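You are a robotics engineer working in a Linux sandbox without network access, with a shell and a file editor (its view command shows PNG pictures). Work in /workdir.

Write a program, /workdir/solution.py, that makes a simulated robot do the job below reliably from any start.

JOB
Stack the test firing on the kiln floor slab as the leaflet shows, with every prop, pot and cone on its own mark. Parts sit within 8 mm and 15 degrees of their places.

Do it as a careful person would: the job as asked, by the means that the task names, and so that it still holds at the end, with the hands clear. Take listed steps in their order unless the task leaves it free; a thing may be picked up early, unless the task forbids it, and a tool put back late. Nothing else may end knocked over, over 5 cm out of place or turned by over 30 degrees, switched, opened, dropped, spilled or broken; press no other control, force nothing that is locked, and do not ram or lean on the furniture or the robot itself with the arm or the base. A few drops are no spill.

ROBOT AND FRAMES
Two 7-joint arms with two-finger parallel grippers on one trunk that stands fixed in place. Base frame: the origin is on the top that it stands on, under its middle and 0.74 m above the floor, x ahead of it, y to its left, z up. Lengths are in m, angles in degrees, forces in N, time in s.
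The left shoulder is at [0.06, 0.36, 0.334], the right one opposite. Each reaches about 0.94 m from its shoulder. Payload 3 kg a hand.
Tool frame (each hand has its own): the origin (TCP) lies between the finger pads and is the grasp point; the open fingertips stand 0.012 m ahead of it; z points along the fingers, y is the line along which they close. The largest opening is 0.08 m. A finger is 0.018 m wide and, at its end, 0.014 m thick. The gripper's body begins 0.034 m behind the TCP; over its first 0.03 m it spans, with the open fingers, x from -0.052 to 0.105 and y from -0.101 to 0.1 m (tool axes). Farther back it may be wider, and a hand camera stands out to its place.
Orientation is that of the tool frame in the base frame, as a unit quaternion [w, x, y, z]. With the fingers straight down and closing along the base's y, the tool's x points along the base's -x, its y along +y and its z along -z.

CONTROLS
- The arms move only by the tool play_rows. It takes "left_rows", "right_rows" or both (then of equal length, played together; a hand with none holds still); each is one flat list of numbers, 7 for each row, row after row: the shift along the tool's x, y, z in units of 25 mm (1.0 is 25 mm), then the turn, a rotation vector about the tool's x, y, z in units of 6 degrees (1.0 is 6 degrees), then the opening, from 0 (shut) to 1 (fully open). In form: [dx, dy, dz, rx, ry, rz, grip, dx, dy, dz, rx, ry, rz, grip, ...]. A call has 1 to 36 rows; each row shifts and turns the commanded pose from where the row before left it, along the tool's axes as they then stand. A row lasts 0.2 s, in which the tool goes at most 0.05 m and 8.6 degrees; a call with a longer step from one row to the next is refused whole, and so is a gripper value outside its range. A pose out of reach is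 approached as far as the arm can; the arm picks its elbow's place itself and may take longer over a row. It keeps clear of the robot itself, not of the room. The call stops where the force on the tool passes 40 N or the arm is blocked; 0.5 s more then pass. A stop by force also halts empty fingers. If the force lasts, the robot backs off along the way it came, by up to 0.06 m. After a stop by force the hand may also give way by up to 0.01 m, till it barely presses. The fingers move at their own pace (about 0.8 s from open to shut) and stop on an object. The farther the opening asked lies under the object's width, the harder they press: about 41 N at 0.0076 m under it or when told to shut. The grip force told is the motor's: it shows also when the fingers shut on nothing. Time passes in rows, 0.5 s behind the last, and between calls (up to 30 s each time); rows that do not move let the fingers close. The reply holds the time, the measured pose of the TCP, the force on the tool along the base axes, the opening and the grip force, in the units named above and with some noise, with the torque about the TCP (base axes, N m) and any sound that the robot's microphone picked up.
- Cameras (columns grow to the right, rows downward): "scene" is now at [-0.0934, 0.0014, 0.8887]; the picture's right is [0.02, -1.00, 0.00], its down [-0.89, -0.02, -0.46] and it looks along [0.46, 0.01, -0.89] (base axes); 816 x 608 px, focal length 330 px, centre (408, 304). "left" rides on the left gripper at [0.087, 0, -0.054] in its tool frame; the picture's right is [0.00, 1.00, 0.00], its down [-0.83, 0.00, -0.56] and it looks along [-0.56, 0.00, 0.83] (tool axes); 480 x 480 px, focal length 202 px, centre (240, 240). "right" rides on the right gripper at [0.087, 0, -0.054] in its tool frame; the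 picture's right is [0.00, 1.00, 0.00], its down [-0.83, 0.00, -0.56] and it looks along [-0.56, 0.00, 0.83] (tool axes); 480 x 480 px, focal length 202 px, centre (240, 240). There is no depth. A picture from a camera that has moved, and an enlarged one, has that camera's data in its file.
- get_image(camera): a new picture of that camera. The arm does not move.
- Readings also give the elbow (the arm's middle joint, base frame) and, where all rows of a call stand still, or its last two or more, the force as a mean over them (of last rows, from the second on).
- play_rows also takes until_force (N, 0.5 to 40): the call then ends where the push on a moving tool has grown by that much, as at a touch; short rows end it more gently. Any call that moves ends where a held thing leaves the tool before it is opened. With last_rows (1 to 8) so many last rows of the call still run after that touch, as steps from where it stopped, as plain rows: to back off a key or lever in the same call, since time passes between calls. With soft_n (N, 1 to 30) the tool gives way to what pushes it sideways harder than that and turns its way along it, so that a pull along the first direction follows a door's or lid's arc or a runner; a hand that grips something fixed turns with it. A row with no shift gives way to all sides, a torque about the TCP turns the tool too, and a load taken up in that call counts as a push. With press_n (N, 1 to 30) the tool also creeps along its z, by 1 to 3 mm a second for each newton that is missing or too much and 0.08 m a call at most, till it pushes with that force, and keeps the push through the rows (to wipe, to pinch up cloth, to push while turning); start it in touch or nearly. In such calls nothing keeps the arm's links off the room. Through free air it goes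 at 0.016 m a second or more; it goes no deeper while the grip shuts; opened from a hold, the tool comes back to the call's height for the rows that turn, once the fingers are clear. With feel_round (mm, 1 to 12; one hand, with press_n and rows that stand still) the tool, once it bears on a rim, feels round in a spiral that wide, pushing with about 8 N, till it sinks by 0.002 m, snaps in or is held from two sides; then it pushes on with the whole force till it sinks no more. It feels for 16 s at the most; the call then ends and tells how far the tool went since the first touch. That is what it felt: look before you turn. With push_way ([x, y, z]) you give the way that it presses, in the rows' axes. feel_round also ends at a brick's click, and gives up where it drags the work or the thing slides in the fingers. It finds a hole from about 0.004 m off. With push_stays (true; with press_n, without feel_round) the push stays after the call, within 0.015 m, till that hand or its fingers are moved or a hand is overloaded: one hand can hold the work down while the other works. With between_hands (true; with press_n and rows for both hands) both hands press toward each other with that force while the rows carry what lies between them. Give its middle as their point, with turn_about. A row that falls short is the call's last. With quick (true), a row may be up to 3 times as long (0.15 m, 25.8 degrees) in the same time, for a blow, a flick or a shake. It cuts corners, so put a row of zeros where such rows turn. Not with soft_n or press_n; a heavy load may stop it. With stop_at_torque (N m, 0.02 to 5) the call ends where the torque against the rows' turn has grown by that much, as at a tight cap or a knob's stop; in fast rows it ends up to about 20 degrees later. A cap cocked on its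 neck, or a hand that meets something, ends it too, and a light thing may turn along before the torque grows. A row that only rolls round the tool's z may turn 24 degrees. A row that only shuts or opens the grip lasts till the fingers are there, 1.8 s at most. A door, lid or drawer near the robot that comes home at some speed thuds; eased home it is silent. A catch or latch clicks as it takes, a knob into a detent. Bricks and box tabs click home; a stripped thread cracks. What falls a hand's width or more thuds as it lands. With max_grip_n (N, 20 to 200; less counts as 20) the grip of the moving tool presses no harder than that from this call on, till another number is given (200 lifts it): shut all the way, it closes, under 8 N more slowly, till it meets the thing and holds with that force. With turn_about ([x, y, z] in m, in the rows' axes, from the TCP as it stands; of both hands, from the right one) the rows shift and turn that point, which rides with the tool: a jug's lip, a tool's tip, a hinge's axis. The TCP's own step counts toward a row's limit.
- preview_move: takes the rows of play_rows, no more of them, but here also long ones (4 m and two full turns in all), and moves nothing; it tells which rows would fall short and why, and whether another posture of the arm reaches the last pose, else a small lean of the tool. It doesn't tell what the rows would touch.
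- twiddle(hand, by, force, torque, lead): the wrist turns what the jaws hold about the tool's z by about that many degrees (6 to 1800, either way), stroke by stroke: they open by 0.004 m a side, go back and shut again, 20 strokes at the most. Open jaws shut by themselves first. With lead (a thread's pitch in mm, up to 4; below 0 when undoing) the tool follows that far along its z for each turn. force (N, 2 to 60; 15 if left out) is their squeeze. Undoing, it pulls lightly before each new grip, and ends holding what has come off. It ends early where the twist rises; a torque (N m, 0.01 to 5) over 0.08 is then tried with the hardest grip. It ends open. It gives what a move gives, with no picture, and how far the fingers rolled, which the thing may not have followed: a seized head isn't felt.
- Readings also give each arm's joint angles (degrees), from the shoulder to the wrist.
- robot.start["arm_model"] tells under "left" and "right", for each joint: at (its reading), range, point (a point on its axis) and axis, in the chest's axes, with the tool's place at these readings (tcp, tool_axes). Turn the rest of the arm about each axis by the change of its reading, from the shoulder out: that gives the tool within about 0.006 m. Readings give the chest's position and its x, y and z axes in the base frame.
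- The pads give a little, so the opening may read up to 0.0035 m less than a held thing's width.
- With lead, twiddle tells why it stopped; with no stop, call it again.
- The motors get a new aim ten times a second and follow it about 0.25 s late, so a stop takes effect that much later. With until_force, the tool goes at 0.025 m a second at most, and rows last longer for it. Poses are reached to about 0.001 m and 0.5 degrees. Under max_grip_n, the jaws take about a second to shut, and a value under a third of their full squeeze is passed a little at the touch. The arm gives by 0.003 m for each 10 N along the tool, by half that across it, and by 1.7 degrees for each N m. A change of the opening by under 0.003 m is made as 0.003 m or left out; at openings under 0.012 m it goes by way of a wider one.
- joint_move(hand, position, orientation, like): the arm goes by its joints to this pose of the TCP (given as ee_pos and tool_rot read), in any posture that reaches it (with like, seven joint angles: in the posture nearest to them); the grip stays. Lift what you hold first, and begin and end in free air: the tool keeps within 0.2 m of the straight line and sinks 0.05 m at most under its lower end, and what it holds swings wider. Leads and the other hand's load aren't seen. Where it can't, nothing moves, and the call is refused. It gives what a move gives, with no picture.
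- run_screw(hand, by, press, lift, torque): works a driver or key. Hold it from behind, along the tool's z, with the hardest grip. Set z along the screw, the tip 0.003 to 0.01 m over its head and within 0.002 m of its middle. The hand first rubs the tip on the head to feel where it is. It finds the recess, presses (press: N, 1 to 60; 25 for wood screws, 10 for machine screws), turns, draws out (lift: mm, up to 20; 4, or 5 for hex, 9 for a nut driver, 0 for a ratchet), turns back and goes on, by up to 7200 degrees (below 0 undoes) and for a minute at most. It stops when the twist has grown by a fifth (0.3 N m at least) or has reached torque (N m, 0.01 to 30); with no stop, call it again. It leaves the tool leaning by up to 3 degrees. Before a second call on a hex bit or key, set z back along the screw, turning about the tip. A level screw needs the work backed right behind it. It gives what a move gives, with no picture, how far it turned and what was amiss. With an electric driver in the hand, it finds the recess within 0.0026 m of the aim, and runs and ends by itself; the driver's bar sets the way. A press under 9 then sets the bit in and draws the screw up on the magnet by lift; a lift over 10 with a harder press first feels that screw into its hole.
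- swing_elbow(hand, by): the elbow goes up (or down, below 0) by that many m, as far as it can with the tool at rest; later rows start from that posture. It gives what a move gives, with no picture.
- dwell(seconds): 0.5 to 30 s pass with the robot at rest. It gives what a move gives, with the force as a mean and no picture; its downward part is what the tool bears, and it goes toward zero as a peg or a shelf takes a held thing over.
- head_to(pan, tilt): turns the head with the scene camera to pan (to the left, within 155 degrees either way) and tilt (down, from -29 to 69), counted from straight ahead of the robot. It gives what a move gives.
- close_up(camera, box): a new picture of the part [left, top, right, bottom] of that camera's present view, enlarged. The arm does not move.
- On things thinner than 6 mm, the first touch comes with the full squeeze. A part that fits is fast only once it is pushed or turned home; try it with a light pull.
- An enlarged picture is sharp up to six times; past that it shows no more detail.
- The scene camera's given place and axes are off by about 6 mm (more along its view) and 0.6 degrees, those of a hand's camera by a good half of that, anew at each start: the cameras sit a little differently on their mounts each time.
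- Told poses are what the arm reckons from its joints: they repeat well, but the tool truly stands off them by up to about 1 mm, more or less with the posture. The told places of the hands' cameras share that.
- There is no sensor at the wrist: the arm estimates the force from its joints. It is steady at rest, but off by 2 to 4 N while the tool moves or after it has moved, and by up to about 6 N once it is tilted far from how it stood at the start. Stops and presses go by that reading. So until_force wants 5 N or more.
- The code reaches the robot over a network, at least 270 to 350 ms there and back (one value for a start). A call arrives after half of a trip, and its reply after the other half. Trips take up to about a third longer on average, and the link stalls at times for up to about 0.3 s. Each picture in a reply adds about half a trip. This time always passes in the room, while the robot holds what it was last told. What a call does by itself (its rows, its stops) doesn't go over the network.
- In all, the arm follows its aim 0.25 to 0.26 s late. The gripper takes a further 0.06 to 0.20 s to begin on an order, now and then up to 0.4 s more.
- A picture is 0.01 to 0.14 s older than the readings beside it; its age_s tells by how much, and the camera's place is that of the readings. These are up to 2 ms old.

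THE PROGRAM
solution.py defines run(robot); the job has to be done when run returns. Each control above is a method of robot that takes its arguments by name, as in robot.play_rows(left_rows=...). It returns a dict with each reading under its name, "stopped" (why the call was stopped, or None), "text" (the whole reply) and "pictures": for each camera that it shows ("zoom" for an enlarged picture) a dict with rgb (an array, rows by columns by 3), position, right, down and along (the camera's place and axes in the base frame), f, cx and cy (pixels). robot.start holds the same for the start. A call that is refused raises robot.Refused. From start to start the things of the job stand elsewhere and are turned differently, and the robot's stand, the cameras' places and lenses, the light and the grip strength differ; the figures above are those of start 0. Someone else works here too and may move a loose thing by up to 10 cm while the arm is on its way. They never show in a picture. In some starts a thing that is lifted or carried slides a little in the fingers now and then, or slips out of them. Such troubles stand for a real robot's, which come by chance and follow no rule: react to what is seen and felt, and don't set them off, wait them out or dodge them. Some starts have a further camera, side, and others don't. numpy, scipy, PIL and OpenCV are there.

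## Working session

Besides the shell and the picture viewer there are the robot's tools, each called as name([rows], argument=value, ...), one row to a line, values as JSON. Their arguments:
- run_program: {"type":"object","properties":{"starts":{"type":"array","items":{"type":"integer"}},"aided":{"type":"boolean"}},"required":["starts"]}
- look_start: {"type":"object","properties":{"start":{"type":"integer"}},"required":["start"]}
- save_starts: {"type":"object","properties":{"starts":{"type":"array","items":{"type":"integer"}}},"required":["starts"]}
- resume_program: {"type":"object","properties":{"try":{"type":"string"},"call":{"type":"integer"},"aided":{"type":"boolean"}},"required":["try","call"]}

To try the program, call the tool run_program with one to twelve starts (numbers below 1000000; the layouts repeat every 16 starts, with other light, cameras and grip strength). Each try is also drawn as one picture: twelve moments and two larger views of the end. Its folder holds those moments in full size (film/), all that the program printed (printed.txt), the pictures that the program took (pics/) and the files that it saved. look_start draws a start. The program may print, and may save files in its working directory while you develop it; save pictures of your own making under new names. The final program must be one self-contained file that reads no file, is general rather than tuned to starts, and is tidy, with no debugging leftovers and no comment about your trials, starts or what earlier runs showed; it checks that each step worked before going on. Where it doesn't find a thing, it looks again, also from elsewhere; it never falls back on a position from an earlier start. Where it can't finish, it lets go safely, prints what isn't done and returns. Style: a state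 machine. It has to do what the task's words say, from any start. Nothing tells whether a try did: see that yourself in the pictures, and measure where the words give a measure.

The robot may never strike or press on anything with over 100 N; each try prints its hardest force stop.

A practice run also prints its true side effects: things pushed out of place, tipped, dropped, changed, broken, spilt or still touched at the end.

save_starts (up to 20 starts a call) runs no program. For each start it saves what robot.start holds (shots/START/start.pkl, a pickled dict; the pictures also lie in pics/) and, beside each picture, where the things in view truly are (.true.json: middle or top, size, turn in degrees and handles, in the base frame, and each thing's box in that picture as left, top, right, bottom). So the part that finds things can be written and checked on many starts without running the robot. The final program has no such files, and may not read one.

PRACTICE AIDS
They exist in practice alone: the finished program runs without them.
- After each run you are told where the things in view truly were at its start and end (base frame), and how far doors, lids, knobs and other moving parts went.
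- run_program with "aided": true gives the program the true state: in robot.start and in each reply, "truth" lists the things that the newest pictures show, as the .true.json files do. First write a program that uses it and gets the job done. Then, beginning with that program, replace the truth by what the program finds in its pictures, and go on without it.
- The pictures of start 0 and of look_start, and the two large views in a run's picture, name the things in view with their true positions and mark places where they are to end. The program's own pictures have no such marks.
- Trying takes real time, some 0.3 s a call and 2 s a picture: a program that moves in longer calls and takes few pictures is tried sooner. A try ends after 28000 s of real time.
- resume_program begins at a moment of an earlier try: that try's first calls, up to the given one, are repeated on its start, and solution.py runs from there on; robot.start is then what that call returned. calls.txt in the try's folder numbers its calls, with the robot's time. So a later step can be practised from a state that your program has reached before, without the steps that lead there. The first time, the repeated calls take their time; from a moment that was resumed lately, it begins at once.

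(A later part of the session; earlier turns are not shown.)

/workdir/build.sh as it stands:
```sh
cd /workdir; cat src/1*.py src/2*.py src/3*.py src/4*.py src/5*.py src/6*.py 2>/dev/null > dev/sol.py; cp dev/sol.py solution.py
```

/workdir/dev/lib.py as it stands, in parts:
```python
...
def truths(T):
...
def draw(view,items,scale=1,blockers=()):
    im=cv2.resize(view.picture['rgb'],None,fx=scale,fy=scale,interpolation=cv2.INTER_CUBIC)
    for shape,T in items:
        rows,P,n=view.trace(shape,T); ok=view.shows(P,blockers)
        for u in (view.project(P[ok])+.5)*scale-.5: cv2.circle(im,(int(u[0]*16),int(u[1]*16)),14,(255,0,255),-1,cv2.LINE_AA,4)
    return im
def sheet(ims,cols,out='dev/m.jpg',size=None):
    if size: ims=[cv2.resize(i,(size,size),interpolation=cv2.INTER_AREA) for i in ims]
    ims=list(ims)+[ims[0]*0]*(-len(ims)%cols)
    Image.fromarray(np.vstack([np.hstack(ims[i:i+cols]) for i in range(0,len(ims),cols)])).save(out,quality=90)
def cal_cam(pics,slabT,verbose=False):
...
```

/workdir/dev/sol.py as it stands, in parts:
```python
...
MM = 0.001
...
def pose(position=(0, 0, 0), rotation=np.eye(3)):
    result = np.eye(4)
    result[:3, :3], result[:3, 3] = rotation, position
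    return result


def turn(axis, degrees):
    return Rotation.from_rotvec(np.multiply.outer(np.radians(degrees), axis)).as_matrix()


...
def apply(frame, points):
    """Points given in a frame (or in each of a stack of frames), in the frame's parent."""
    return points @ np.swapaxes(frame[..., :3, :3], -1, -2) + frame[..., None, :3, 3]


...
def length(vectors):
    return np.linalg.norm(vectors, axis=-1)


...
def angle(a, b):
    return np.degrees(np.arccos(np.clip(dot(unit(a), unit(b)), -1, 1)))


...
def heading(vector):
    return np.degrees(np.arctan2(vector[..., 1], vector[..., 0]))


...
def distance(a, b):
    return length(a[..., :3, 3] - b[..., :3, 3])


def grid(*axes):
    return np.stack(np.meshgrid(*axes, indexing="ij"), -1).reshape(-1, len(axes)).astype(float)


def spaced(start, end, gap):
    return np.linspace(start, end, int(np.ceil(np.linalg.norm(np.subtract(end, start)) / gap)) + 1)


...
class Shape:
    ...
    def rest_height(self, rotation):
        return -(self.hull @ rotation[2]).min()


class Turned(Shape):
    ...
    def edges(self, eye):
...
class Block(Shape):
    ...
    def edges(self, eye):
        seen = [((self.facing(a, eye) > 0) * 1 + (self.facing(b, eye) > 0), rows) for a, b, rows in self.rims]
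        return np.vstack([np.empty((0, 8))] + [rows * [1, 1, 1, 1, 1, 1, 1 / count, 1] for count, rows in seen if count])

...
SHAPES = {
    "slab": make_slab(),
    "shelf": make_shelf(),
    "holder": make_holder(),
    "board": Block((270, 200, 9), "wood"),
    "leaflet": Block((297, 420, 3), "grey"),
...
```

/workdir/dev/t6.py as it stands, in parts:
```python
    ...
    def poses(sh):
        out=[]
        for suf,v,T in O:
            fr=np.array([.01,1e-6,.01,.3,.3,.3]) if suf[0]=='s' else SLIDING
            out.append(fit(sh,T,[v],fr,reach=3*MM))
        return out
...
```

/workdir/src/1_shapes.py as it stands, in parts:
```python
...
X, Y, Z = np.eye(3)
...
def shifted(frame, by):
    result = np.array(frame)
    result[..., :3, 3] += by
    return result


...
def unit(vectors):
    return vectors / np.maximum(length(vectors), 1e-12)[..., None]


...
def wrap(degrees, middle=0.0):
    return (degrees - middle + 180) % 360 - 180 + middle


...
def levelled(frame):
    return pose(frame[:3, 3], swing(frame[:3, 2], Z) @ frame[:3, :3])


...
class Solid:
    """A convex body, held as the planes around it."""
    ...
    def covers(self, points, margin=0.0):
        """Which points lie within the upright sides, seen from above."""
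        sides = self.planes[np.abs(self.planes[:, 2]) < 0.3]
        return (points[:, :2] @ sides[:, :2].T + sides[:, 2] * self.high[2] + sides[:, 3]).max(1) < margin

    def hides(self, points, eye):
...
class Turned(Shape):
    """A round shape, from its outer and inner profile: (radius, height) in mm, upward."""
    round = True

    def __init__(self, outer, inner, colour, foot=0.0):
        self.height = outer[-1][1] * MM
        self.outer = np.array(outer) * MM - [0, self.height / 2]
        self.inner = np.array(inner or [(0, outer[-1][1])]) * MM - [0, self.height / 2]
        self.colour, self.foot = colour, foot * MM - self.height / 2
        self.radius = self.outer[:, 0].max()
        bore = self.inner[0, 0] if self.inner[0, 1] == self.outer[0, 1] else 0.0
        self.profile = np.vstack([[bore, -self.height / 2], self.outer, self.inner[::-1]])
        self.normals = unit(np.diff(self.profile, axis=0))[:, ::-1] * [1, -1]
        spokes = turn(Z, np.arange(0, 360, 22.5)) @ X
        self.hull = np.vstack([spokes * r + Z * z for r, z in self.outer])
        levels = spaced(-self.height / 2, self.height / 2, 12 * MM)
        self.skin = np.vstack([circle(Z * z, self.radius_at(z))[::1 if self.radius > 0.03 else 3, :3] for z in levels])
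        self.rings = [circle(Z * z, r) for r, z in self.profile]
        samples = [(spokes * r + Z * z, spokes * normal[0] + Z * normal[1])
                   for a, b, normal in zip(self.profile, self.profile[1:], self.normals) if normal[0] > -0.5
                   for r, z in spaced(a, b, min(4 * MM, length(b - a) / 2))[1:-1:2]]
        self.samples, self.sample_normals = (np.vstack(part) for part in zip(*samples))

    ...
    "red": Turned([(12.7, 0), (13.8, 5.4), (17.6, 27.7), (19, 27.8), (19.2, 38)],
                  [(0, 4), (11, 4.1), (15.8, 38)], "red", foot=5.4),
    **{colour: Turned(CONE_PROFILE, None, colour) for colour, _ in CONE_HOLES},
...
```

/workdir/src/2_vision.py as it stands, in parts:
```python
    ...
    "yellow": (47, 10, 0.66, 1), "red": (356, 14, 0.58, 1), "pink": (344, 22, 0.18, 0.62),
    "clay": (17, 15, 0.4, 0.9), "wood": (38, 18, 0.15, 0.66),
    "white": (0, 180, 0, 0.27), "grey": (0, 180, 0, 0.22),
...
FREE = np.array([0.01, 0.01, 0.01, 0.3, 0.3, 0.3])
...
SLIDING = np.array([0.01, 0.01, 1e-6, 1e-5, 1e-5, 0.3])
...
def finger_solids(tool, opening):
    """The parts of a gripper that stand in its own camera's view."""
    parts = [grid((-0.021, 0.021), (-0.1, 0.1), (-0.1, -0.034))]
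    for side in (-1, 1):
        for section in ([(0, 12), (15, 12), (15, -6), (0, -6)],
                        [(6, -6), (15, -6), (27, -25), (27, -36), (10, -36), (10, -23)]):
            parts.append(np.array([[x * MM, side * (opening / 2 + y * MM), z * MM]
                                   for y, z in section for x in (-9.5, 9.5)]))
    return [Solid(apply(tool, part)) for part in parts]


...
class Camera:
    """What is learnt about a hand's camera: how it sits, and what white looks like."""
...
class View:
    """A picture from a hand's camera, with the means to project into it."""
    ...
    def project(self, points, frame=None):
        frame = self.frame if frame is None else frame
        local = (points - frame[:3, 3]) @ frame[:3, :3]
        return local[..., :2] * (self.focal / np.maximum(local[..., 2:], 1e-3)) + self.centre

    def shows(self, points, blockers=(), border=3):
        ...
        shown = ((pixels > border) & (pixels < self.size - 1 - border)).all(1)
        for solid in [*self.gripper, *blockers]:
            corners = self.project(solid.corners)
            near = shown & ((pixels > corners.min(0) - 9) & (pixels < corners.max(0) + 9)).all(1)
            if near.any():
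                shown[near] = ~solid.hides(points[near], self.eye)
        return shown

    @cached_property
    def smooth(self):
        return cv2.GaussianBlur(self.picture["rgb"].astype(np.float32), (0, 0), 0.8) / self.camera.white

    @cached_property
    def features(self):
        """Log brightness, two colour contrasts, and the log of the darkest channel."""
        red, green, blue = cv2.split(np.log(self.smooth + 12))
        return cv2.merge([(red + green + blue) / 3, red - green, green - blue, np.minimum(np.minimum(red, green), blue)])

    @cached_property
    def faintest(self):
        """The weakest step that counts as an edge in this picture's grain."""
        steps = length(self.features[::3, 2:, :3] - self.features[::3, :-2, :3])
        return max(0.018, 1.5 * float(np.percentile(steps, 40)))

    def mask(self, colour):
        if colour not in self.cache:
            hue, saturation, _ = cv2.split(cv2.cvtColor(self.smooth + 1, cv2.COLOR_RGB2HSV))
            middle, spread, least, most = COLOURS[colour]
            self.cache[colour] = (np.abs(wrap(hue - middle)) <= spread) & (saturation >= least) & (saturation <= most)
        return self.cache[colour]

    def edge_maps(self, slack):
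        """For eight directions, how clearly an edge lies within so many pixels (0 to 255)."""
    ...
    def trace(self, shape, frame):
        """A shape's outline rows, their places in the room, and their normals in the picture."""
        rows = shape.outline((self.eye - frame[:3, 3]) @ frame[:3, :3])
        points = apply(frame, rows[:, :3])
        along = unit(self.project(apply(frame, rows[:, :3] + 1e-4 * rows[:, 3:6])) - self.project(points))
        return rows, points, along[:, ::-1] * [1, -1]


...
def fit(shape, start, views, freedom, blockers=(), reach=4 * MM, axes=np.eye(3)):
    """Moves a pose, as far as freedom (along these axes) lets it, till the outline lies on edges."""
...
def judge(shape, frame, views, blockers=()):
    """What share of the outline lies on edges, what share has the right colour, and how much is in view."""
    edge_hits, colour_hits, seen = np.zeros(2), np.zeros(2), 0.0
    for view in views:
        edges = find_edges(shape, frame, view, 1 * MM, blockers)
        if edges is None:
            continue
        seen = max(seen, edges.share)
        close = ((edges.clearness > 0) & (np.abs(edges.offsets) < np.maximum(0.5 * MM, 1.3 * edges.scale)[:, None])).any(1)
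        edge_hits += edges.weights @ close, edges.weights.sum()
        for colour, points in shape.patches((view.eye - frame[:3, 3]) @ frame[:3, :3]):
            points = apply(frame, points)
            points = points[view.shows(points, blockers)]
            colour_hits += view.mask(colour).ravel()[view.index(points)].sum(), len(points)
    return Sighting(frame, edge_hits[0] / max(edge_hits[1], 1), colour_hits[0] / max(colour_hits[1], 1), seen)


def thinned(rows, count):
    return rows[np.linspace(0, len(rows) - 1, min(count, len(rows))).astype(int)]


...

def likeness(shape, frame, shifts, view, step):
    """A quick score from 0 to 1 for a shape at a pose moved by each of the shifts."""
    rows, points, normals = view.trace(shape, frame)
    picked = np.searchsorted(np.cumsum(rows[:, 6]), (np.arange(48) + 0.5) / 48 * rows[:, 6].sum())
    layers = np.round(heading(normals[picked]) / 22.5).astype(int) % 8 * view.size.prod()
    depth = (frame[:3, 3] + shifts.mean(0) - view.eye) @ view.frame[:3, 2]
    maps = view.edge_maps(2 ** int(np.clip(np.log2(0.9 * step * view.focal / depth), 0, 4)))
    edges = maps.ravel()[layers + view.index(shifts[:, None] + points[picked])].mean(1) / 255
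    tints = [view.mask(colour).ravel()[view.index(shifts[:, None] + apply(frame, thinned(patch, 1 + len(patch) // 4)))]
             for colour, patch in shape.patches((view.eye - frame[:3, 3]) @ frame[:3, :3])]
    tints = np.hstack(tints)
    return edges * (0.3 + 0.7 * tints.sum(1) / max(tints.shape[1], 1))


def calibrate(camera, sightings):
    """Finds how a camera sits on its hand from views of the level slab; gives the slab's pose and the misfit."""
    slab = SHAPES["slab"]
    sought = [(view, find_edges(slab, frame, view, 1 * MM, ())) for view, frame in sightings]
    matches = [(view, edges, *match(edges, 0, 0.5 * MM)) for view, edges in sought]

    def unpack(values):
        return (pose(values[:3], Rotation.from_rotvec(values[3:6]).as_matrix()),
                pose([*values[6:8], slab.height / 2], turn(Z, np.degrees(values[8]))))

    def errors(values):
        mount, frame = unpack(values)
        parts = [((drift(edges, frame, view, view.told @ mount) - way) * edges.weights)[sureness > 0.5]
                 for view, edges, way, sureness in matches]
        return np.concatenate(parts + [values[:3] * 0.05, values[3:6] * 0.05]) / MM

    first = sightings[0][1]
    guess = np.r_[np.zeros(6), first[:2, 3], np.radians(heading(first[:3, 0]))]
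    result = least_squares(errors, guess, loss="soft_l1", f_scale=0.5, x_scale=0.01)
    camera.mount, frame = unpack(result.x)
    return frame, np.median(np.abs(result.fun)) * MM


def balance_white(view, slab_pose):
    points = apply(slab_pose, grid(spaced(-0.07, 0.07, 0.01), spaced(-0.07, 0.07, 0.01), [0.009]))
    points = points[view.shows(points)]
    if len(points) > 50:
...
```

```bash
cd /workdir && python3 - <<'EOF'
s=open('src/2_vision.py').read()
a=s.index("def thinned("); b=s.index("def calibrate(")
s=s[:a]+'''def likeness(shape, frame, shifts, view, step):
    """For a pose moved by each shift: the shares of outline on edges, of it in view, of right colour, and of it in view."""
    rows, points, normals = view.trace(shape, frame)
    picked = np.searchsorted(np.cumsum(rows[:, 6]), (np.arange(48) + 0.5) / 48 * rows[:, 6].sum())
    layers = np.round(heading(normals[picked]) / 22.5).astype(int) % 8 * view.size.prod()
    depth = max((frame[:3, 3] + shifts.mean(0) - view.eye) @ view.frame[:3, 2], 0.05)
    maps = view.edge_maps(2 ** int(np.clip(np.log2(0.9 * step * view.focal / depth), 0, 4)))
    index = view.index(shifts[:, None] + points[picked])
    shares = [(maps.ravel()[layers + index] * view.clear[index]).mean(1) / 255, view.clear[index].mean(1)]
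    patches = [(colour, view.index(shifts[:, None] + apply(frame, patch[::3])))
               for colour, patch in shape.patches((view.eye - frame[:3, 3]) @ frame[:3, :3])]
    clear = np.hstack([view.clear[index] for _, index in patches])
    tinted = np.hstack([view.mask(colour).ravel()[index] for colour, index in patches])
    return shares + [(tinted & clear).mean(1), clear.mean(1)]


def scan(shape, rotations, places, views, step, blockers=(), count=6):
    """Tries a shape resting on each place in each rotation; gives the likeliest poses."""
    middles = places + Z * shape.rest_height(rotations[0])
    shown = np.array([view.shows(middles, blockers, border=-shape.radius * view.focal) for view in views])
    likely = np.zeros(len(middles), bool)
    for view, seen in zip(views, shown):
        around = np.ones((int(max(shape.radius, 0.015) * view.focal / view.eye[2]),) * 2)
        likely |= seen & (cv2.dilate(view.mask(shape.colour).astype(np.uint8), around).ravel()[view.index(middles)] > 0)
    if not likely.any():
        return []
    middles, shown = middles[likely], shown[:, likely]
    cells = np.floor(middles[:, :2] / (0.3 * min(length(view.eye - middles).min() for view in views))) @ [1, 1000]
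    leads = []
    for cell in np.unique(cells):
        group, group_shown = middles[cells == cell], shown[:, cells == cell]
        for rotation in rotations:
            frame = pose(group.mean(0), rotation)
            sums = np.zeros((4, len(group)))
            for view, seen in zip(views, group_shown):
                if seen.any():
                    sums[:, seen] += likeness(shape, frame, group[seen] - frame[:3, 3], view, step)
            scores = sums[0] / (sums[1] + 0.25) * (0.3 + 0.7 * sums[2] / (sums[3] + 0.05))
            for _ in range(3):
                best = scores.argmax()
                leads.append((scores[best], pose(group[best], rotation)))
                scores[length(group - group[best]) < 6 * step] = 0
    chosen, axis = [], 2 if shape.round else 0
    for score, frame in sorted(leads, key=lambda lead: -lead[0]):
        if len(chosen) == count or score < 0.15:
            break
        if all(distance(frame, other) > 5 * step or angle(frame[:3, axis], other[:3, axis]) > 40 for other in chosen):
            chosen.append(frame)
    return chosen


def stitch(tiles):
    """One evenly exposed picture from the four quarters of a view, given row by row."""
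    parts = [tile["rgb"].astype(np.float32) + 1 for tile in tiles]
    upper, lower = (np.hstack([a, b * a[:, -1].mean() / b[:, 0].mean()]) for a, b in (parts[:2], parts[2:]))
    whole = np.vstack([upper, lower * upper[-1].mean() / lower[0].mean()])
    return {**tiles[0], "rgb": whole * np.mean(parts) / whole.mean()}


'''+s[b:]
s=s.replace('''    def mask(self, colour):''','''    @cached_property
    def clear(self):
        """Which pixels of the flattened picture are neither its border nor the gripper."""
        clear = np.pad(np.ones(self.size[::-1] - 2, np.uint8), 1)
        for solid in self.gripper:
            cv2.fillConvexPoly(clear, cv2.convexHull(np.clip(self.project(solid.corners), -9999, 9999).astype(np.int32)), 0)
        return clear.ravel() > 0

    def mask(self, colour):''')
s=s.replace('''        close = ((edges.clearness > 0) & (np.abs(edges.offsets) < np.maximum(0.5 * MM, 1.3 * edges.scale)[:, None])).any(1)
''','''        misses = edges.offsets / np.maximum(0.5 * MM, 1.3 * edges.scale)[:, None]
        close = (np.minimum(2 * edges.clearness, 1) / (1 + misses ** 4)).max(1)
''')
s=s.replace("grid((-0.021, 0.021), (-0.1, 0.1), (-0.1, -0.034))","grid((-0.021, 0.021), (-0.1, 0.1), (-0.07, -0.034))")
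open('src/2_vision.py','w').write(s)
s=open('dev/lib.py').read()
s=s.replace("cv2.resize(view.picture['rgb'],","cv2.resize(np.clip(view.picture['rgb'],0,255).astype(np.uint8),")
s+='''
def survey(s,cal=True):
    D=pickle.load(open(f'runs/007_start{s}/data.pkl','rb'))
    TT=truths(D['truth']); slab=[t for t in TT if t[0]=='slab'][0][1]
    cams={h:cal_cam([(p,t[0]) for hh,p,t in D['cal'] if hh==h],slab) if cal else Camera() for h in ('left','right')}
    V=[]
    for h,p,t in sorted(D['survey'],key=lambda x:-x[2][0][1]):
        r=p['rgb']; V.append(View(stitch([{**p,'rgb':r[i:i+480,j:j+480]} for i in (0,480) for j in (0,480)]),cams[h],0.08))
    return V,TT
'''
open('dev/lib.py','w').write(s)
EOF
sh build.sh; cat > dev/t8.py <<'EOF'
from lib import *
ims=[]
for s in map(int,sys.argv[2:]):
    V,TT=survey(s,False)
    items=[]
    for k,rots,step,lev,n in [('slab',turn(Z,np.arange(0,360,8)),.008,0,1),('leaflet',turn(Z,np.arange(-90,91,4))@turn(Y,63),.01,0,1),('shelf',turn(Z,np.arange(0,360,10)),.008,.029,1),('board',turn(Z,np.arange(0,180,4)),.008,0,2)]:
        if k=='shelf': V,TT=survey(s)
        t=time.time(); sh=SHAPES[k]
        pl=grid(spaced(0,.8,step),spaced(-.65,.65,step),[lev])
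        c=scan(sh,rots,pl,V,step,count=5); t1=time.time()-t
        F=sorted([fit(sh,x,V,SLIDING,reach=12*MM) for x in c],key=lambda f:-f.edges*f.colour)
        tr=[t[1] for t in TT if t[0]==k]
        print(s,k,f'{t1:.1f}s',' | '.join(f'{f.edges:.2f} {f.colour:.2f} {f.seen:.1f} '+(f'{min(length((f.pose-x)[:2,3]) for x in tr)*1000:.0f}' if tr else f'{f.pose[:2,3]}')+f' {heading(f.pose[:3,0]):.0f}' for f in F[:4]))
        items+=[(sh,f.pose) for f in F[:n]]
    ims+=[draw(v,items,0.5) for v in V[1:3]]
sheet(ims,4,out=sys.argv[1])
EOF
(python3 dev/t8.py dev/m.jpg 0 1 4 5 6 7 > /tmp/a.txt &  python3 dev/t8.py dev/m2.jpg 9 10 13 14 > /tmp/b.txt; wait); cat /tmp/a.txt /tmp/b.txt
```

```text
0 slab 6.7s 0.58 0.97 1.0 1 -42 | 0.34 0.94 1.0 3 137 | 0.26 0.56 1.0 94 -165 | 0.19 0.70 0.3 265 -68
0 leaflet 6.3s 0.47 0.81 0.4 29 -46 | 0.30 1.00 0.5 129 -84 | 0.41 0.70 0.6 248 -50 | 0.29 1.00 0.5 40 -65
0 shelf 7.8s 0.65 0.93 0.9 2 -48 | 0.34 0.93 0.8 3 -170 | 0.23 0.95 0.8 344 136 | 0.22 0.88 0.9 568 135
0 board 8.1s 0.63 1.00 1.0 1 136 | 0.54 1.00 0.8 242 45 | 0.52 0.97 0.9 246 45 | 0.51 0.92 1.0 283 45
1 slab 7.9s 0.62 0.97 1.0 0 -9 | 0.37 0.94 1.0 2 171 | 0.18 0.88 0.8 297 -3 | 0.15 0.94 1.0 251 96
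1 leaflet 7.1s 0.68 1.00 0.4 29 3 | 0.32 1.00 0.3 58 4 | 0.48 0.65 0.7 536 1 | 0.52 0.45 0.5 524 -24
1 shelf 7.7s 0.82 0.92 1.0 1 -0 | 0.26 0.96 1.0 289 3 | 0.25 0.97 1.0 350 3 | 0.21 0.97 1.0 342 -93
1 board 7.6s 0.85 0.97 1.0 1 -180 | 0.85 0.97 1.0 1 0 | 0.66 1.00 1.0 278 90 | 0.63 1.00 1.0 278 90
4 slab 6.3s 0.58 1.00 1.0 2 -9 | 0.33 0.97 1.0 1 172 | 0.21 0.88 0.5 337 -81 | 0.15 0.81 1.0 233 -60
4 leaflet 6.4s 0.63 0.94 0.4 24 1 | 0.38 1.00 0.3 56 0 | 0.26 0.90 0.6 101 80 | 0.29 0.72 0.5 143 -2
4 shelf 7.3s 0.85 0.94 1.0 1 -0 | 0.28 0.98 0.8 337 -178 | 0.23 0.96 1.0 363 2 | 0.18 0.96 1.0 370 -93
4 board 7.5s 0.79 0.95 1.0 1 4 | 0.55 0.93 1.0 275 90 | 0.85 0.56 1.0 0 -0 | 0.48 1.00 0.9 278 90
5 slab 6.9s 0.54 0.91 1.0 5 -11 | 0.41 0.97 1.0 7 169 | 0.18 1.00 0.6 316 -77 | 0.18 1.00 1.0 258 22
5 leaflet 6.7s 0.65 1.00 0.4 31 -0 | 0.36 1.00 0.3 55 0 | 0.36 0.79 0.5 79 -90 | 0.28 0.68 0.5 153 6
5 shelf 8.0s 0.87 0.94 1.0 1 2 | 0.26 0.97 1.0 314 180 | 0.25 0.97 1.0 273 1 | 0.21 0.96 1.0 326 -1
5 board 8.1s 0.79 1.00 1.0 275 90 | 0.84 0.82 1.0 2 -1 | 0.84 0.82 1.0 2 179 | 0.82 0.76 1.0 2 2
6 slab 7.9s 0.58 0.97 1.0 2 -6 | 0.33 0.94 1.0 2 174 | 0.17 0.96 0.8 298 -27 | 0.15 1.00 0.8 323 171
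6 leaflet 6.7s 0.62 1.00 0.4 27 4 | 0.56 1.00 0.3 61 5 | 0.30 0.91 0.5 102 -79 | 0.54 0.33 0.7 780 -1
6 shelf 7.8s 0.84 0.94 1.0 1 1 | 0.23 0.98 0.6 303 91 | 0.21 0.95 1.0 336 -3 | 0.20 0.95 1.0 258 123
6 board 7.5s 0.72 1.00 1.0 281 90 | 0.67 0.96 1.0 277 90 | 0.76 0.75 1.0 1 1 | 0.54 1.00 1.0 236 90
7 slab 6.9s 0.51 1.00 1.0 5 6 | 0.26 0.94 1.0 6 -174 | 0.14 0.95 0.7 295 -118 | 0.15 0.87 0.8 297 -173
7 leaflet 6.3s 0.53 1.00 0.4 33 -2 | 0.26 1.00 0.3 61 -4 | 0.27 0.67 0.5 136 -4 | 0.18 0.82 0.6 97 -81
7 shelf 7.4s 0.70 0.95 1.0 0 2 | 0.26 0.99 0.7 346 180 | 0.27 0.95 1.0 303 -1 | 0.17 0.95 0.9 360 -11
7 board 7.1s 0.72 0.92 1.0 1 -0 | 0.63 1.00 1.0 286 90 | 0.62 1.00 1.0 241 90 | 0.69 0.72 1.0 1 2
9 slab 6.7s 0.61 0.97 1.0 7 8 | 0.34 0.97 1.0 7 -172 | 0.23 0.94 0.6 330 -99 | 0.18 0.86 0.7 305 -111
9 leaflet 6.5s 0.80 1.00 0.4 32 -2 | 0.39 0.71 0.3 56 -3 | 0.36 0.67 0.6 105 -74 | 0.30 0.71 0.5 138 -2
9 shelf 7.4s 0.63 0.94 1.0 1 1 | 0.25 0.96 1.0 315 -1 | 0.18 0.96 1.0 306 177 | 0.18 0.97 1.0 378 -3
9 board 7.8s 0.76 0.95 1.0 1 -180 | 0.76 0.95 1.0 1 0 | 0.61 1.00 1.0 272 90 | 0.51 1.00 1.0 233 90
10 slab 7.3s 0.72 0.97 1.0 4 6 | 0.43 1.00 1.0 4 -174 | 0.52 0.77 1.0 4 126 | 0.15 0.85 0.9 281 75
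10 leaflet 7.0s 0.65 0.93 0.4 24 -2 | 0.60 0.72 0.8 591 0 | 0.50 0.68 0.6 707 -9 | 0.42 0.82 0.6 566 -10
10 shelf 8.1s 0.78 0.92 1.0 0 -2 | 0.27 0.80 0.7 546 -179 | 0.22 0.91 1.0 416 180 | 0.24 0.81 0.7 383 -177
10 board 7.3s 0.68 0.91 1.0 1 0 | 0.69 0.88 1.0 1 -180 | 0.80 0.74 1.0 1 178 | 0.79 0.74 1.0 1 -2
13 slab 7.0s 0.53 1.00 1.0 3 4 | 0.28 0.94 1.0 5 -176 | 0.18 0.97 1.0 275 142 | 0.19 0.91 0.8 304 -108
13 leaflet 6.5s 0.52 1.00 0.4 26 -5 | 0.68 0.70 0.6 492 -18 | 0.56 0.70 0.7 522 -0 | 0.56 0.60 0.7 684 10
13 shelf 7.4s 0.71 0.92 1.0 1 -1 | 0.34 0.94 1.0 1 -118 | 0.37 0.69 0.5 346 -180 | 0.20 0.93 1.0 234 172
13 board 7.1s 0.67 1.00 1.0 281 90 | 0.77 0.87 1.0 4 0 | 0.77 0.87 1.0 4 -180 | 0.64 1.00 1.0 280 90
14 slab 7.1s 0.56 0.97 1.0 2 -6 | 0.37 0.94 1.0 2 174 | 0.19 0.94 0.5 347 -79 | 0.17 1.00 0.8 307 178
14 leaflet 6.7s 0.68 1.00 0.4 24 2 | 0.42 0.95 0.7 681 -11 | 0.42 0.81 0.7 501 10 | 0.39 0.76 0.8 705 6
14 shelf 8.1s 0.66 0.94 1.0 2 0 | 0.27 0.98 0.7 331 -178 | 0.20 0.96 0.9 354 -6 | 0.18 0.97 0.5 353 2
14 board 8.1s 0.81 0.92 1.0 3 0 | 0.81 0.92 1.0 3 -180 | 0.62 1.00 1.0 276 90 | 0.54 0.92 1.0 242 90
```

View /workdir/dev/m.jpg

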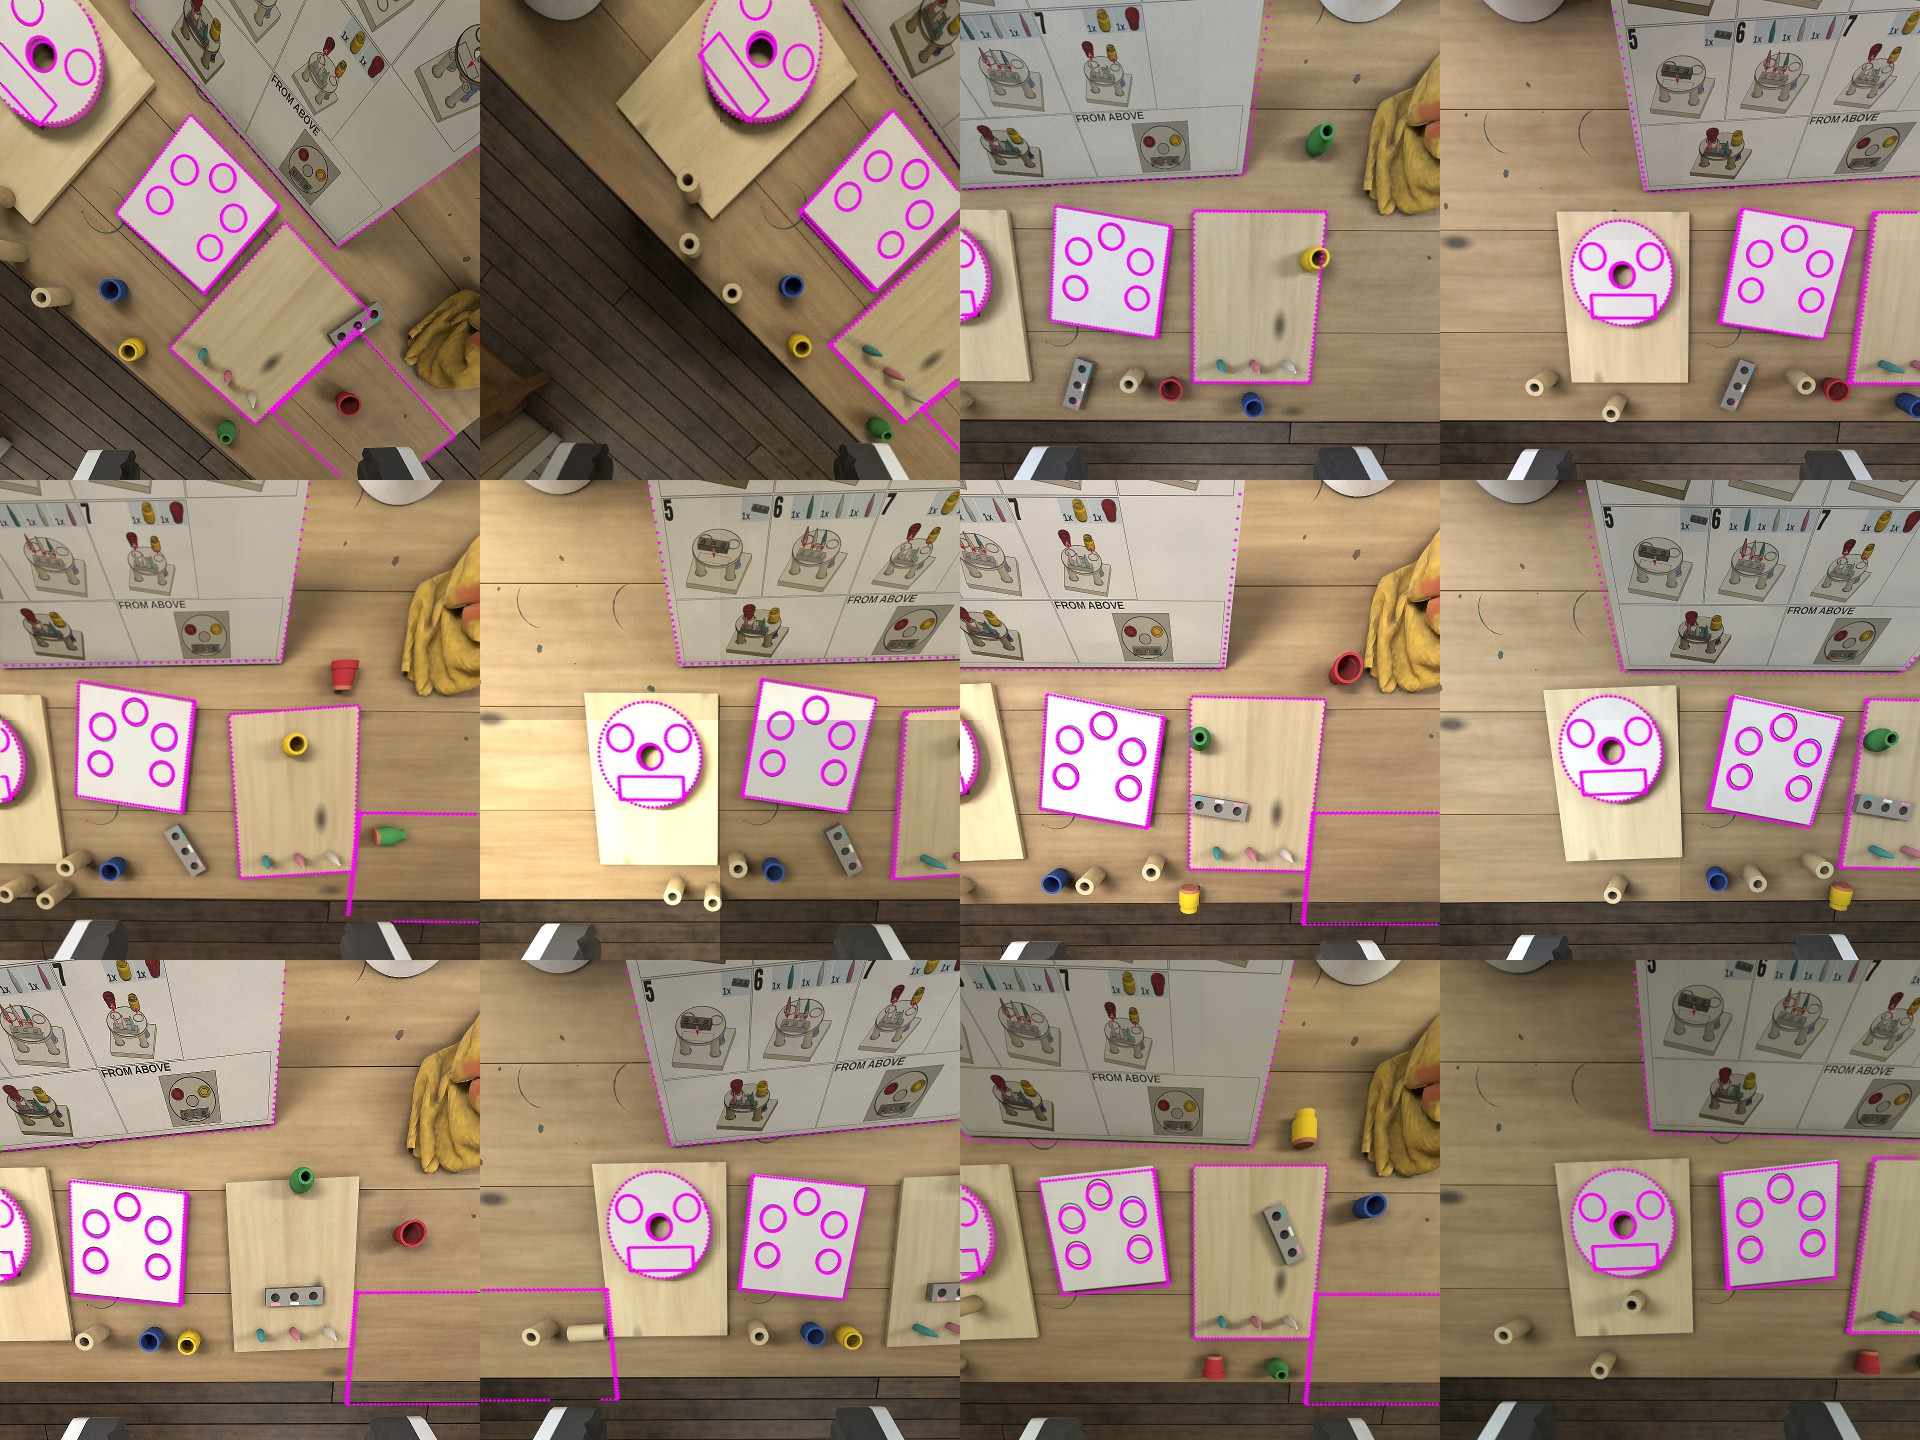

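```bash
cd /workdir && python3 - <<'EOF'
s=open('src/2_vision.py').read()
a=s.index("def stitch("); b=s.index("def calibrate(")
s=s[:a]+'''def stitch(tiles):
    """One evenly exposed picture from overlapping enlargements, of which the first is the top left one."""
    corners = [(round(tiles[0]["cy"] - tile["cy"]), round(tiles[0]["cx"] - tile["cx"])) for tile in tiles]
    rows, columns, _ = tiles[0]["rgb"].shape
    whole = np.full((*np.max(corners, 0) + (rows, columns), 3), np.nan, np.float32)
    for tile, (top, left) in zip(tiles, corners):
        part = whole[top:top + rows, left:left + columns]
        shared = ~np.isnan(part)
        part[:] = tile["rgb"] * (part[shared].sum() / tile["rgb"][shared].sum() if shared.any() else 1.0)
    return {**tiles[0], "rgb": whole}


'''+s[b:]
s=s.replace('''        around = np.ones((int(max(shape.radius, 0.015) * view.focal / view.eye[2]),) * 2)
        likely |= seen & (cv2.dilate(view.mask(shape.colour).astype(np.uint8), around).ravel()[view.index(middles)] > 0)
''','''        window = (int((shape.radius + 0.01) * view.focal / view.eye[2]),) * 2
        likely |= seen & (cv2.blur(view.mask(shape.colour).astype(np.float32), window).ravel()[view.index(middles)] > 0.25)
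''')
open('src/2_vision.py','w').write(s)
s=open('dev/lib.py').read()
s=s.replace("V.append(View(stitch([{**p,'rgb':r[i:i+480,j:j+480]} for i in (0,480) for j in (0,480)]),cams[h],0.08))","V.append(View({**p,'rgb':even(r)},cams[h],0.08))")
s+='''
def even(r):
    r=r.astype(np.float32)+1; L=np.log(r).mean(2)
    d=[L[:480,479]-L[:480,480],L[480:,479]-L[480:,480],L[479,:480]-L[480,:480],L[479,480:]-L[480,480:]]
    w=np.array([1/(np.percentile(x,80)-np.percentile(x,20)+1e-3) for x in d])**2
    A=np.array([[-1,1,0,0],[0,0,-1,1],[-1,0,1,0],[0,-1,0,1.]])
    g=np.exp(np.linalg.lstsq(A*w[:,None],np.array([np.median(x) for x in d])*w,rcond=1e-9)[0])
    return r*np.kron(g.reshape(2,2),np.ones((480,480)))[...,None].astype(np.float32)
'''
open('dev/lib.py','w').write(s)
EOF
cat > src/3_table.py <<'EOF'


# ---------------------------------------------------------------- the table's contents

LEAFLET_LEAN = 63
BATTEN_TOP = 0.029
PARTS = ["shelf", "holder", "blue", "green", "red", "yellow", "teal", "pink", "white", "prop", "prop", "prop"]
WORKSPACE = np.array([[0.0, -0.7], [0.85, 0.7]])

Obstacle = namedtuple("Obstacle", "solid skin margin")


def worth(sighting):
    return sighting.edges * min(sighting.colour / 0.8, 1) * min(sighting.seen / 0.35, 1)


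def convincing(sighting):
    return sighting is not None and worth(sighting) > 0.55


def best_of(sightings):
    return max(sightings, key=worth, default=None)


def rest_rotations(kind):
    """The ways that a part can rest, each at all headings; the proper one comes first."""
    shape = SHAPES[kind]
    if kind in ("slab", "shelf"):
        return [turn(Z, np.arange(0, 360, 8))]
    headings = turn(Z, np.arange(0, 180 if kind == "prop" else 360, 20 if shape.round else 10))
    if kind == "holder":
        return [headings] + [headings @ tipped for tipped in (turn(Y, 90), turn(Y, -90), turn(Y, 180), turn(X, 90), turn(X, -90))]
    ways = [np.eye(3)[None], headings @ turn(Y, 90 - shape.lean)]
    return ways + ([turn(Y, [180])] if shape.foot > -shape.height / 2 else [])


class Thing:
    """Something on the table. Its pose is None while its place is unknown."""

    def __init__(self, kind, frame=None):
        self.kind, self.shape = kind, SHAPES[kind]
        self.put(frame)

    def put(self, frame):
        if frame is not None and self.kind == "prop" and frame[2, 2] < -0.5:
            frame = frame @ pose(rotation=turn(Y, 180))
        self.pose = frame
        if frame is not None:
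            self.solid, self.skin = Solid(apply(frame, self.shape.hull)), apply(frame, self.shape.skin)


class Table:
    """What is known about the things on the table, and how it is read from pictures."""

    def __init__(self):
        self.slab = Thing("slab")
        self.parts = [Thing(kind) for kind in PARTS]
        self.shelf, self.holder = self.parts[:2]
        self.boards = []
        self.leaflet = self.cloth = self.battens = None

    def things(self, *but):
        return [thing for thing in (self.slab, *self.boards, *self.parts) if thing.pose is not None and thing not in but]

    def obstacles(self, *but):
        fixed = [self.leaflet, self.cloth, None if self.shelf in but else self.battens]
        return [Obstacle(thing.solid, thing.skin, 1.5 * MM) for thing in self.things(*but)] + [one for one in fixed if one]

    def blockers(self, *but):
        return [obstacle.solid for obstacle in self.obstacles(*but)]

    def level(self, points, *but):
        """The height of the highest flat support under each point."""
        flats = [thing.solid for thing in self.things(*but) if thing.kind in ("slab", "board", "shelf")]
        levels = np.zeros(len(points))
        for flat in flats + ([self.battens.solid] if self.battens and self.shelf in but else []):
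            levels = np.maximum(levels, flat.high[2] * (flat.covers(points) & (points[:, 2] > flat.high[2] - 0.012)))
        return levels

    def places(self, area, gap, *but):
        points = grid(spaced(*area[:, 0], gap), spaced(*area[:, 1], gap), [1.0])
        return np.c_[points[:, :2], self.level(points, *but)]

    def settle(self, thing, start, views, reach=5 * MM):
        """Fits a thing near a pose, resting on its support unless the pictures say otherwise."""
        shape, blockers = thing.shape, self.blockers(thing)
        free = best_of(fit(shape, start, views, FREE, blockers, share * reach) for share in (1, 0.5))
        flat = angle(free.pose[:3, 2], Z) < (10 if shape.round else 3)
        frame = levelled(free.pose) if flat else free.pose
        points = apply(frame, shape.skin)
        gap = (points[:, 2] - self.level(points, thing)).min()
        ray = min((frame[:3, 3] - view.eye for view in views), key=length)
        if abs(gap) > 0.05 * abs(ray[2]):
            return free
        resting = fit(shape, shifted(frame, -ray * gap / ray[2]), views, SLIDING, blockers, 2 * MM)
        return resting if worth(resting) > worth(free) - 0.08 else free

    def taken(self, thing, frame):
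        """Whether a pose lies in something else."""
        others = [other.solid for other in self.things(thing)] + ([self.leaflet.solid] if self.leaflet else [])
        return any(solid.gap(frame[:3, 3]) < 1 * MM for solid in others)

    def seek(self, thing, views, area=WORKSPACE):
        """Searches an area for a thing, standing or fallen, and notes where it is."""
        step = 8 * MM if thing.shape.radius > 0.06 else 3 * MM
        places = self.places(area, step, thing)
        best = None
        for rotations in rest_rotations(thing.kind):
            leads = scan(thing.shape, rotations, places, views, step, self.blockers(thing))
            sightings = [self.settle(thing, lead, views, 1.7 * step) for lead in leads]
            best = best_of([one for one in sightings if not self.taken(thing, one.pose)] + ([best] if best else []))
            if best and worth(best) > 0.7:
                break
        thing.put(best.pose if convincing(best) else None)
        return best

    def find_leaflet(self, views):
        """The leaflet leans back on its stand and faces the slab."""
        shape = SHAPES["leaflet"]
        rotations = turn(Z, heading(self.slab.pose[:3, 0]) + np.arange(-40, 41, 4)) @ turn(Y, LEAFLET_LEAN)
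        behind = apply(self.slab.pose, -0.25 * X[None])[0, :2]
        places = self.places(behind + [[-0.18], [0.18]], 0.01) * [1, 1, 0]
        best = best_of(fit(shape, lead, views, SLIDING, reach=0.012) for lead in scan(shape, rotations, places, views, 0.01))
        if best and worth(best) > 0.35:
            panel = apply(best.pose, shape.hull)
            stand = panel * [1, 1, 0] - 0.06 * unit(best.pose[:3, 2] * [1, 1, 0])
            self.leaflet = Obstacle(Solid(np.vstack([panel, stand])), apply(best.pose, shape.skin), 0.01)
        return best

    def find_cloth(self, views):
        """The heap of yellow cloth: all that stands on the table and looks yellow from every side."""
        xs, ys, zs = spaced(*WORKSPACE[:, 0], 0.008), spaced(*WORKSPACE[:, 1], 0.008), np.arange(0.01, 0.125, 0.01)
        points = grid(xs, ys, zs)
        yes, no = np.zeros((2, len(points)), bool)
        for view in views:
            tinted = cv2.morphologyEx((view.mask("yellow") | view.mask("orange")).astype(np.uint8), cv2.MORPH_CLOSE, np.ones((9, 9)))
            index = view.index(points)
            yes |= view.clear[index] & (tinted.ravel()[index] > 0)
            no |= view.clear[index] & (tinted.ravel()[index] == 0) & ~self.leaflet.solid.hides(points, view.eye)
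        columns = np.cumprod((yes & ~no).reshape(len(xs), len(ys), -1), axis=2)
        wide = cv2.morphologyEx(columns[..., 0].astype(np.uint8), cv2.MORPH_OPEN, cv2.getStructuringElement(cv2.MORPH_ELLIPSE, (9, 9)))
        count, labels = cv2.connectedComponents(wide)
        if count > 1:
            heap = points[(columns * (labels == 1 + np.bincount(labels.ravel())[1:].argmax())[..., None]).ravel() > 0]
            solid = Solid(np.vstack([heap, heap * [1, 1, 0]]))
            self.cloth = Obstacle(solid, solid.corners, 5 * MM)

    def find_board(self, views, area):
        """A board is told from the table's planks by being lighter than what lies around it."""
        shape, blockers = SHAPES["board"], self.blockers()
        rim = np.vstack([rows[:, :3] for a, b, rows in shape.rims if (a + b)[2] > 0])

        def lighter(sighting):
            inside, outside = (apply(sighting.pose, rim * [scale, scale, 1]) for scale in (0.9, 1.12))
            steps = [(view.features[..., 0].ravel()[view.index(inside)] - view.features[..., 0].ravel()[view.index(outside)])
                     [view.shows(inside, blockers) & view.shows(outside, blockers)] for view in views]
            return np.sum(np.concatenate(steps) > 0.04) / (sum(map(len, steps)) + 10)

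        leads = scan(shape, turn(Z, np.arange(-90, 90, 4)), self.places(area, 0.008) * [1, 1, 0], views, 0.008, count=12)
        sightings = [fit(shape, lead, views, SLIDING, blockers, 0.012) for lead in leads
                     if all(distance(lead, board.pose) > 0.19 for board in self.boards)]
        scores = [sighting.edges * lighter(sighting) for sighting in sightings]
        if max(scores, default=0) > 0.4:
            self.boards.append(Thing("board", sightings[np.argmax(scores)].pose))
        return sorted(scores)[::-1]
EOF
python3 - <<'EOF'
s=open('/workdir/src/1_shapes.py').read()
s=s.replace('''    def __init__(self, outer, inner, colour, foot=0.0):
        self.height = outer[-1][1] * MM''','''    def __init__(self, outer, inner, colour, foot=0.0, lean=0.0):
        self.height, self.lean = outer[-1][1] * MM, lean''')
s=s.replace('"red", foot=5.4)','"red", foot=5.4, lean=11)')
s=s.replace('''(radius, height) in mm, upward."""''','''(radius, height) in mm, upward.

    The foot is the height up to which it is bare clay; lying down, its axis rises by the lean.
    """''')
open('/workdir/src/1_shapes.py','w').write(s)
s=open('/workdir/src/2_vision.py').read()
s=s.replace('''"clay": (17, 15, 0.4, 0.9),''','''"clay": (17, 15, 0.4, 0.9), "orange": (25, 15, 0.7, 1),''')
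open('/workdir/src/2_vision.py','w').write(s)
EOF
cd /workdir; sh build.sh; cat > dev/t8.py <<'EOF'
from lib import *
ims=[]
for s in map(int,sys.argv[2:]):
    V,TT=survey(s)
    W=Table(); t0=time.time()
    b=W.seek(W.slab,V); line=f'{s} slab {worth(b):.2f}'
    b=W.find_leaflet(V); g=fit(SHAPES['leaflet'],b.pose,V,FREE,reach=.01); line+=f' leaf {worth(b):.2f} lean {angle(g.pose[:3,2],Z):.1f} low {apply(g.pose,SHAPES["leaflet"].hull)[:,2].min():.3f} {worth(g):.2f}'
    W.find_cloth(V); line+=f' cloth {W.cloth.solid.low} {W.cloth.solid.high}'
    sh=SHAPES['shelf']
    b=best_of(fit(sh,l,V,SLIDING,reach=.012) for l in scan(sh,rest_rotations('shelf')[0],W.places(WORKSPACE,.008)*[1,1,0]+Z*BATTEN_TOP,V,.008)); W.shelf.put(b.pose)
    line+=f' b1 {np.array(W.find_board(V,b.pose[:2,3]+[[-.09],[.09]])[:2])} b2 {np.array(W.find_board(V,WORKSPACE)[:2])}'
    line+=str([int(min(length((x.pose-t[1])[:2,3]) for t in TT if t[0]=='board')*1000) for x in W.boards])
    print(line,f'{time.time()-t0:.0f}s'); line='   '; t0=time.time()
    for p in W.parts[1:]:
        b=W.seek(p,V)
        tr=min([t for t in TT if t[0]==p.kind],key=lambda t:distance(t[1],b.pose))
        line+=f'{p.kind} {b.edges:.2f}/{b.colour:.2f} {distance(tr[1],b.pose)*1000:.0f}mm'+(f' tilt{angle(b.pose[:3,2],Z):.0f}/{tr[2]:.0f}' if tr[2] or b.pose[2,2]<.999 else '')+(f' y{wrap(heading(b.pose[:3,0])-heading(tr[1][:3,0])):.0f}' if p.kind=='holder' else '')+'; '
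    print(line,f'{time.time()-t0:.0f}s',flush=True)
    for v in V[:3]:
        im=draw(v,[(t.shape,t.pose) for t in W.things()],0.66); cv2.polylines(im,[cv2.convexHull((v.project(W.cloth.solid.corners)*.66).astype(np.int32))],True,(0,255,255)); ims.append(im)
sheet(ims,3,out=sys.argv[1])
EOF
(python3 dev/t8.py dev/m.jpg 0 1 4 5 6 > /tmp/a.txt 2>&1 &  python3 dev/t8.py dev/m2.jpg 7 9 10 13 14 > /tmp/b.txt 2>&1; wait); cat /tmp/a.txt /tmp/b.txt
```

```text
Traceback (most recent call last):
  File "/workdir/dev/t8.py", line 8, in <module>
    W.find_cloth(V); line+=f' cloth {W.cloth.solid.low} {W.cloth.solid.high}'
                                     ^^^^^^^^^^^^^
AttributeError: 'NoneType' object has no attribute 'solid'
Traceback (most recent call last):
  File "/workdir/dev/t8.py", line 8, in <module>
    W.find_cloth(V); line+=f' cloth {W.cloth.solid.low} {W.cloth.solid.high}'
                                     ^^^^^^^^^^^^^
AttributeError: 'NoneType' object has no attribute 'solid'
```

```bash
cd /workdir && cat > dev/t9.py <<'EOF'
from lib import *
for s in (0,1,4,5,6,7,9,10,13,14):
    V,TT=survey(s)
    D=pickle.load(open(f'runs/007_start{s}/data.pkl','rb'))
    c=[t for t in D['truth'] if 'shirt' in t['name']][0]['centre']
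    out=f'{s} '
    for v in V[:2]:
        hsv=cv2.cvtColor(v.smooth+1,cv2.COLOR_RGB2HSV).reshape(-1,3)
        P=grid(spaced(-.04,.04,.002),spaced(-.04,.04,.002),[0])+c; P=P[v.shows(P)]
        if len(P): out+=f'shirt h{np.percentile(hsv[v.index(P),0],[3,50,97]).round()} s{np.percentile(hsv[v.index(P),1],[3,50,97])} '
        P=grid(spaced(.36,.55,.004),spaced(.2,.45,.004),[0]); P=P[v.shows(P)]
        out+=f'table h{np.percentile(hsv[v.index(P),0],[10,50,90]).round()} s{np.percentile(hsv[v.index(P),1],[10,50,90])} | '
    print(out)
EOF
python3 dev/t9.py
```

```text
0 shirt h[17. 42. 43.] s[0.55 0.61 0.63] table h[33. 34. 40.] s[0.1  0.35 0.38] | shirt h[19. 39. 41.] s[0.58 0.65 0.81] table h[32. 34. 40.] s[0.09 0.32 0.36] | Traceback (most recent call last):
  File "/workdir/dev/t9.py", line 5, in <module>
    c=[t for t in D['truth'] if 'shirt' in t['name']][0]['centre']
      ~~~~~~~~~~~~~~~~~~~~~~~~~~~~~~~~~~~~~~~~~~~~~~~^^^
IndexError: list index out of range
```

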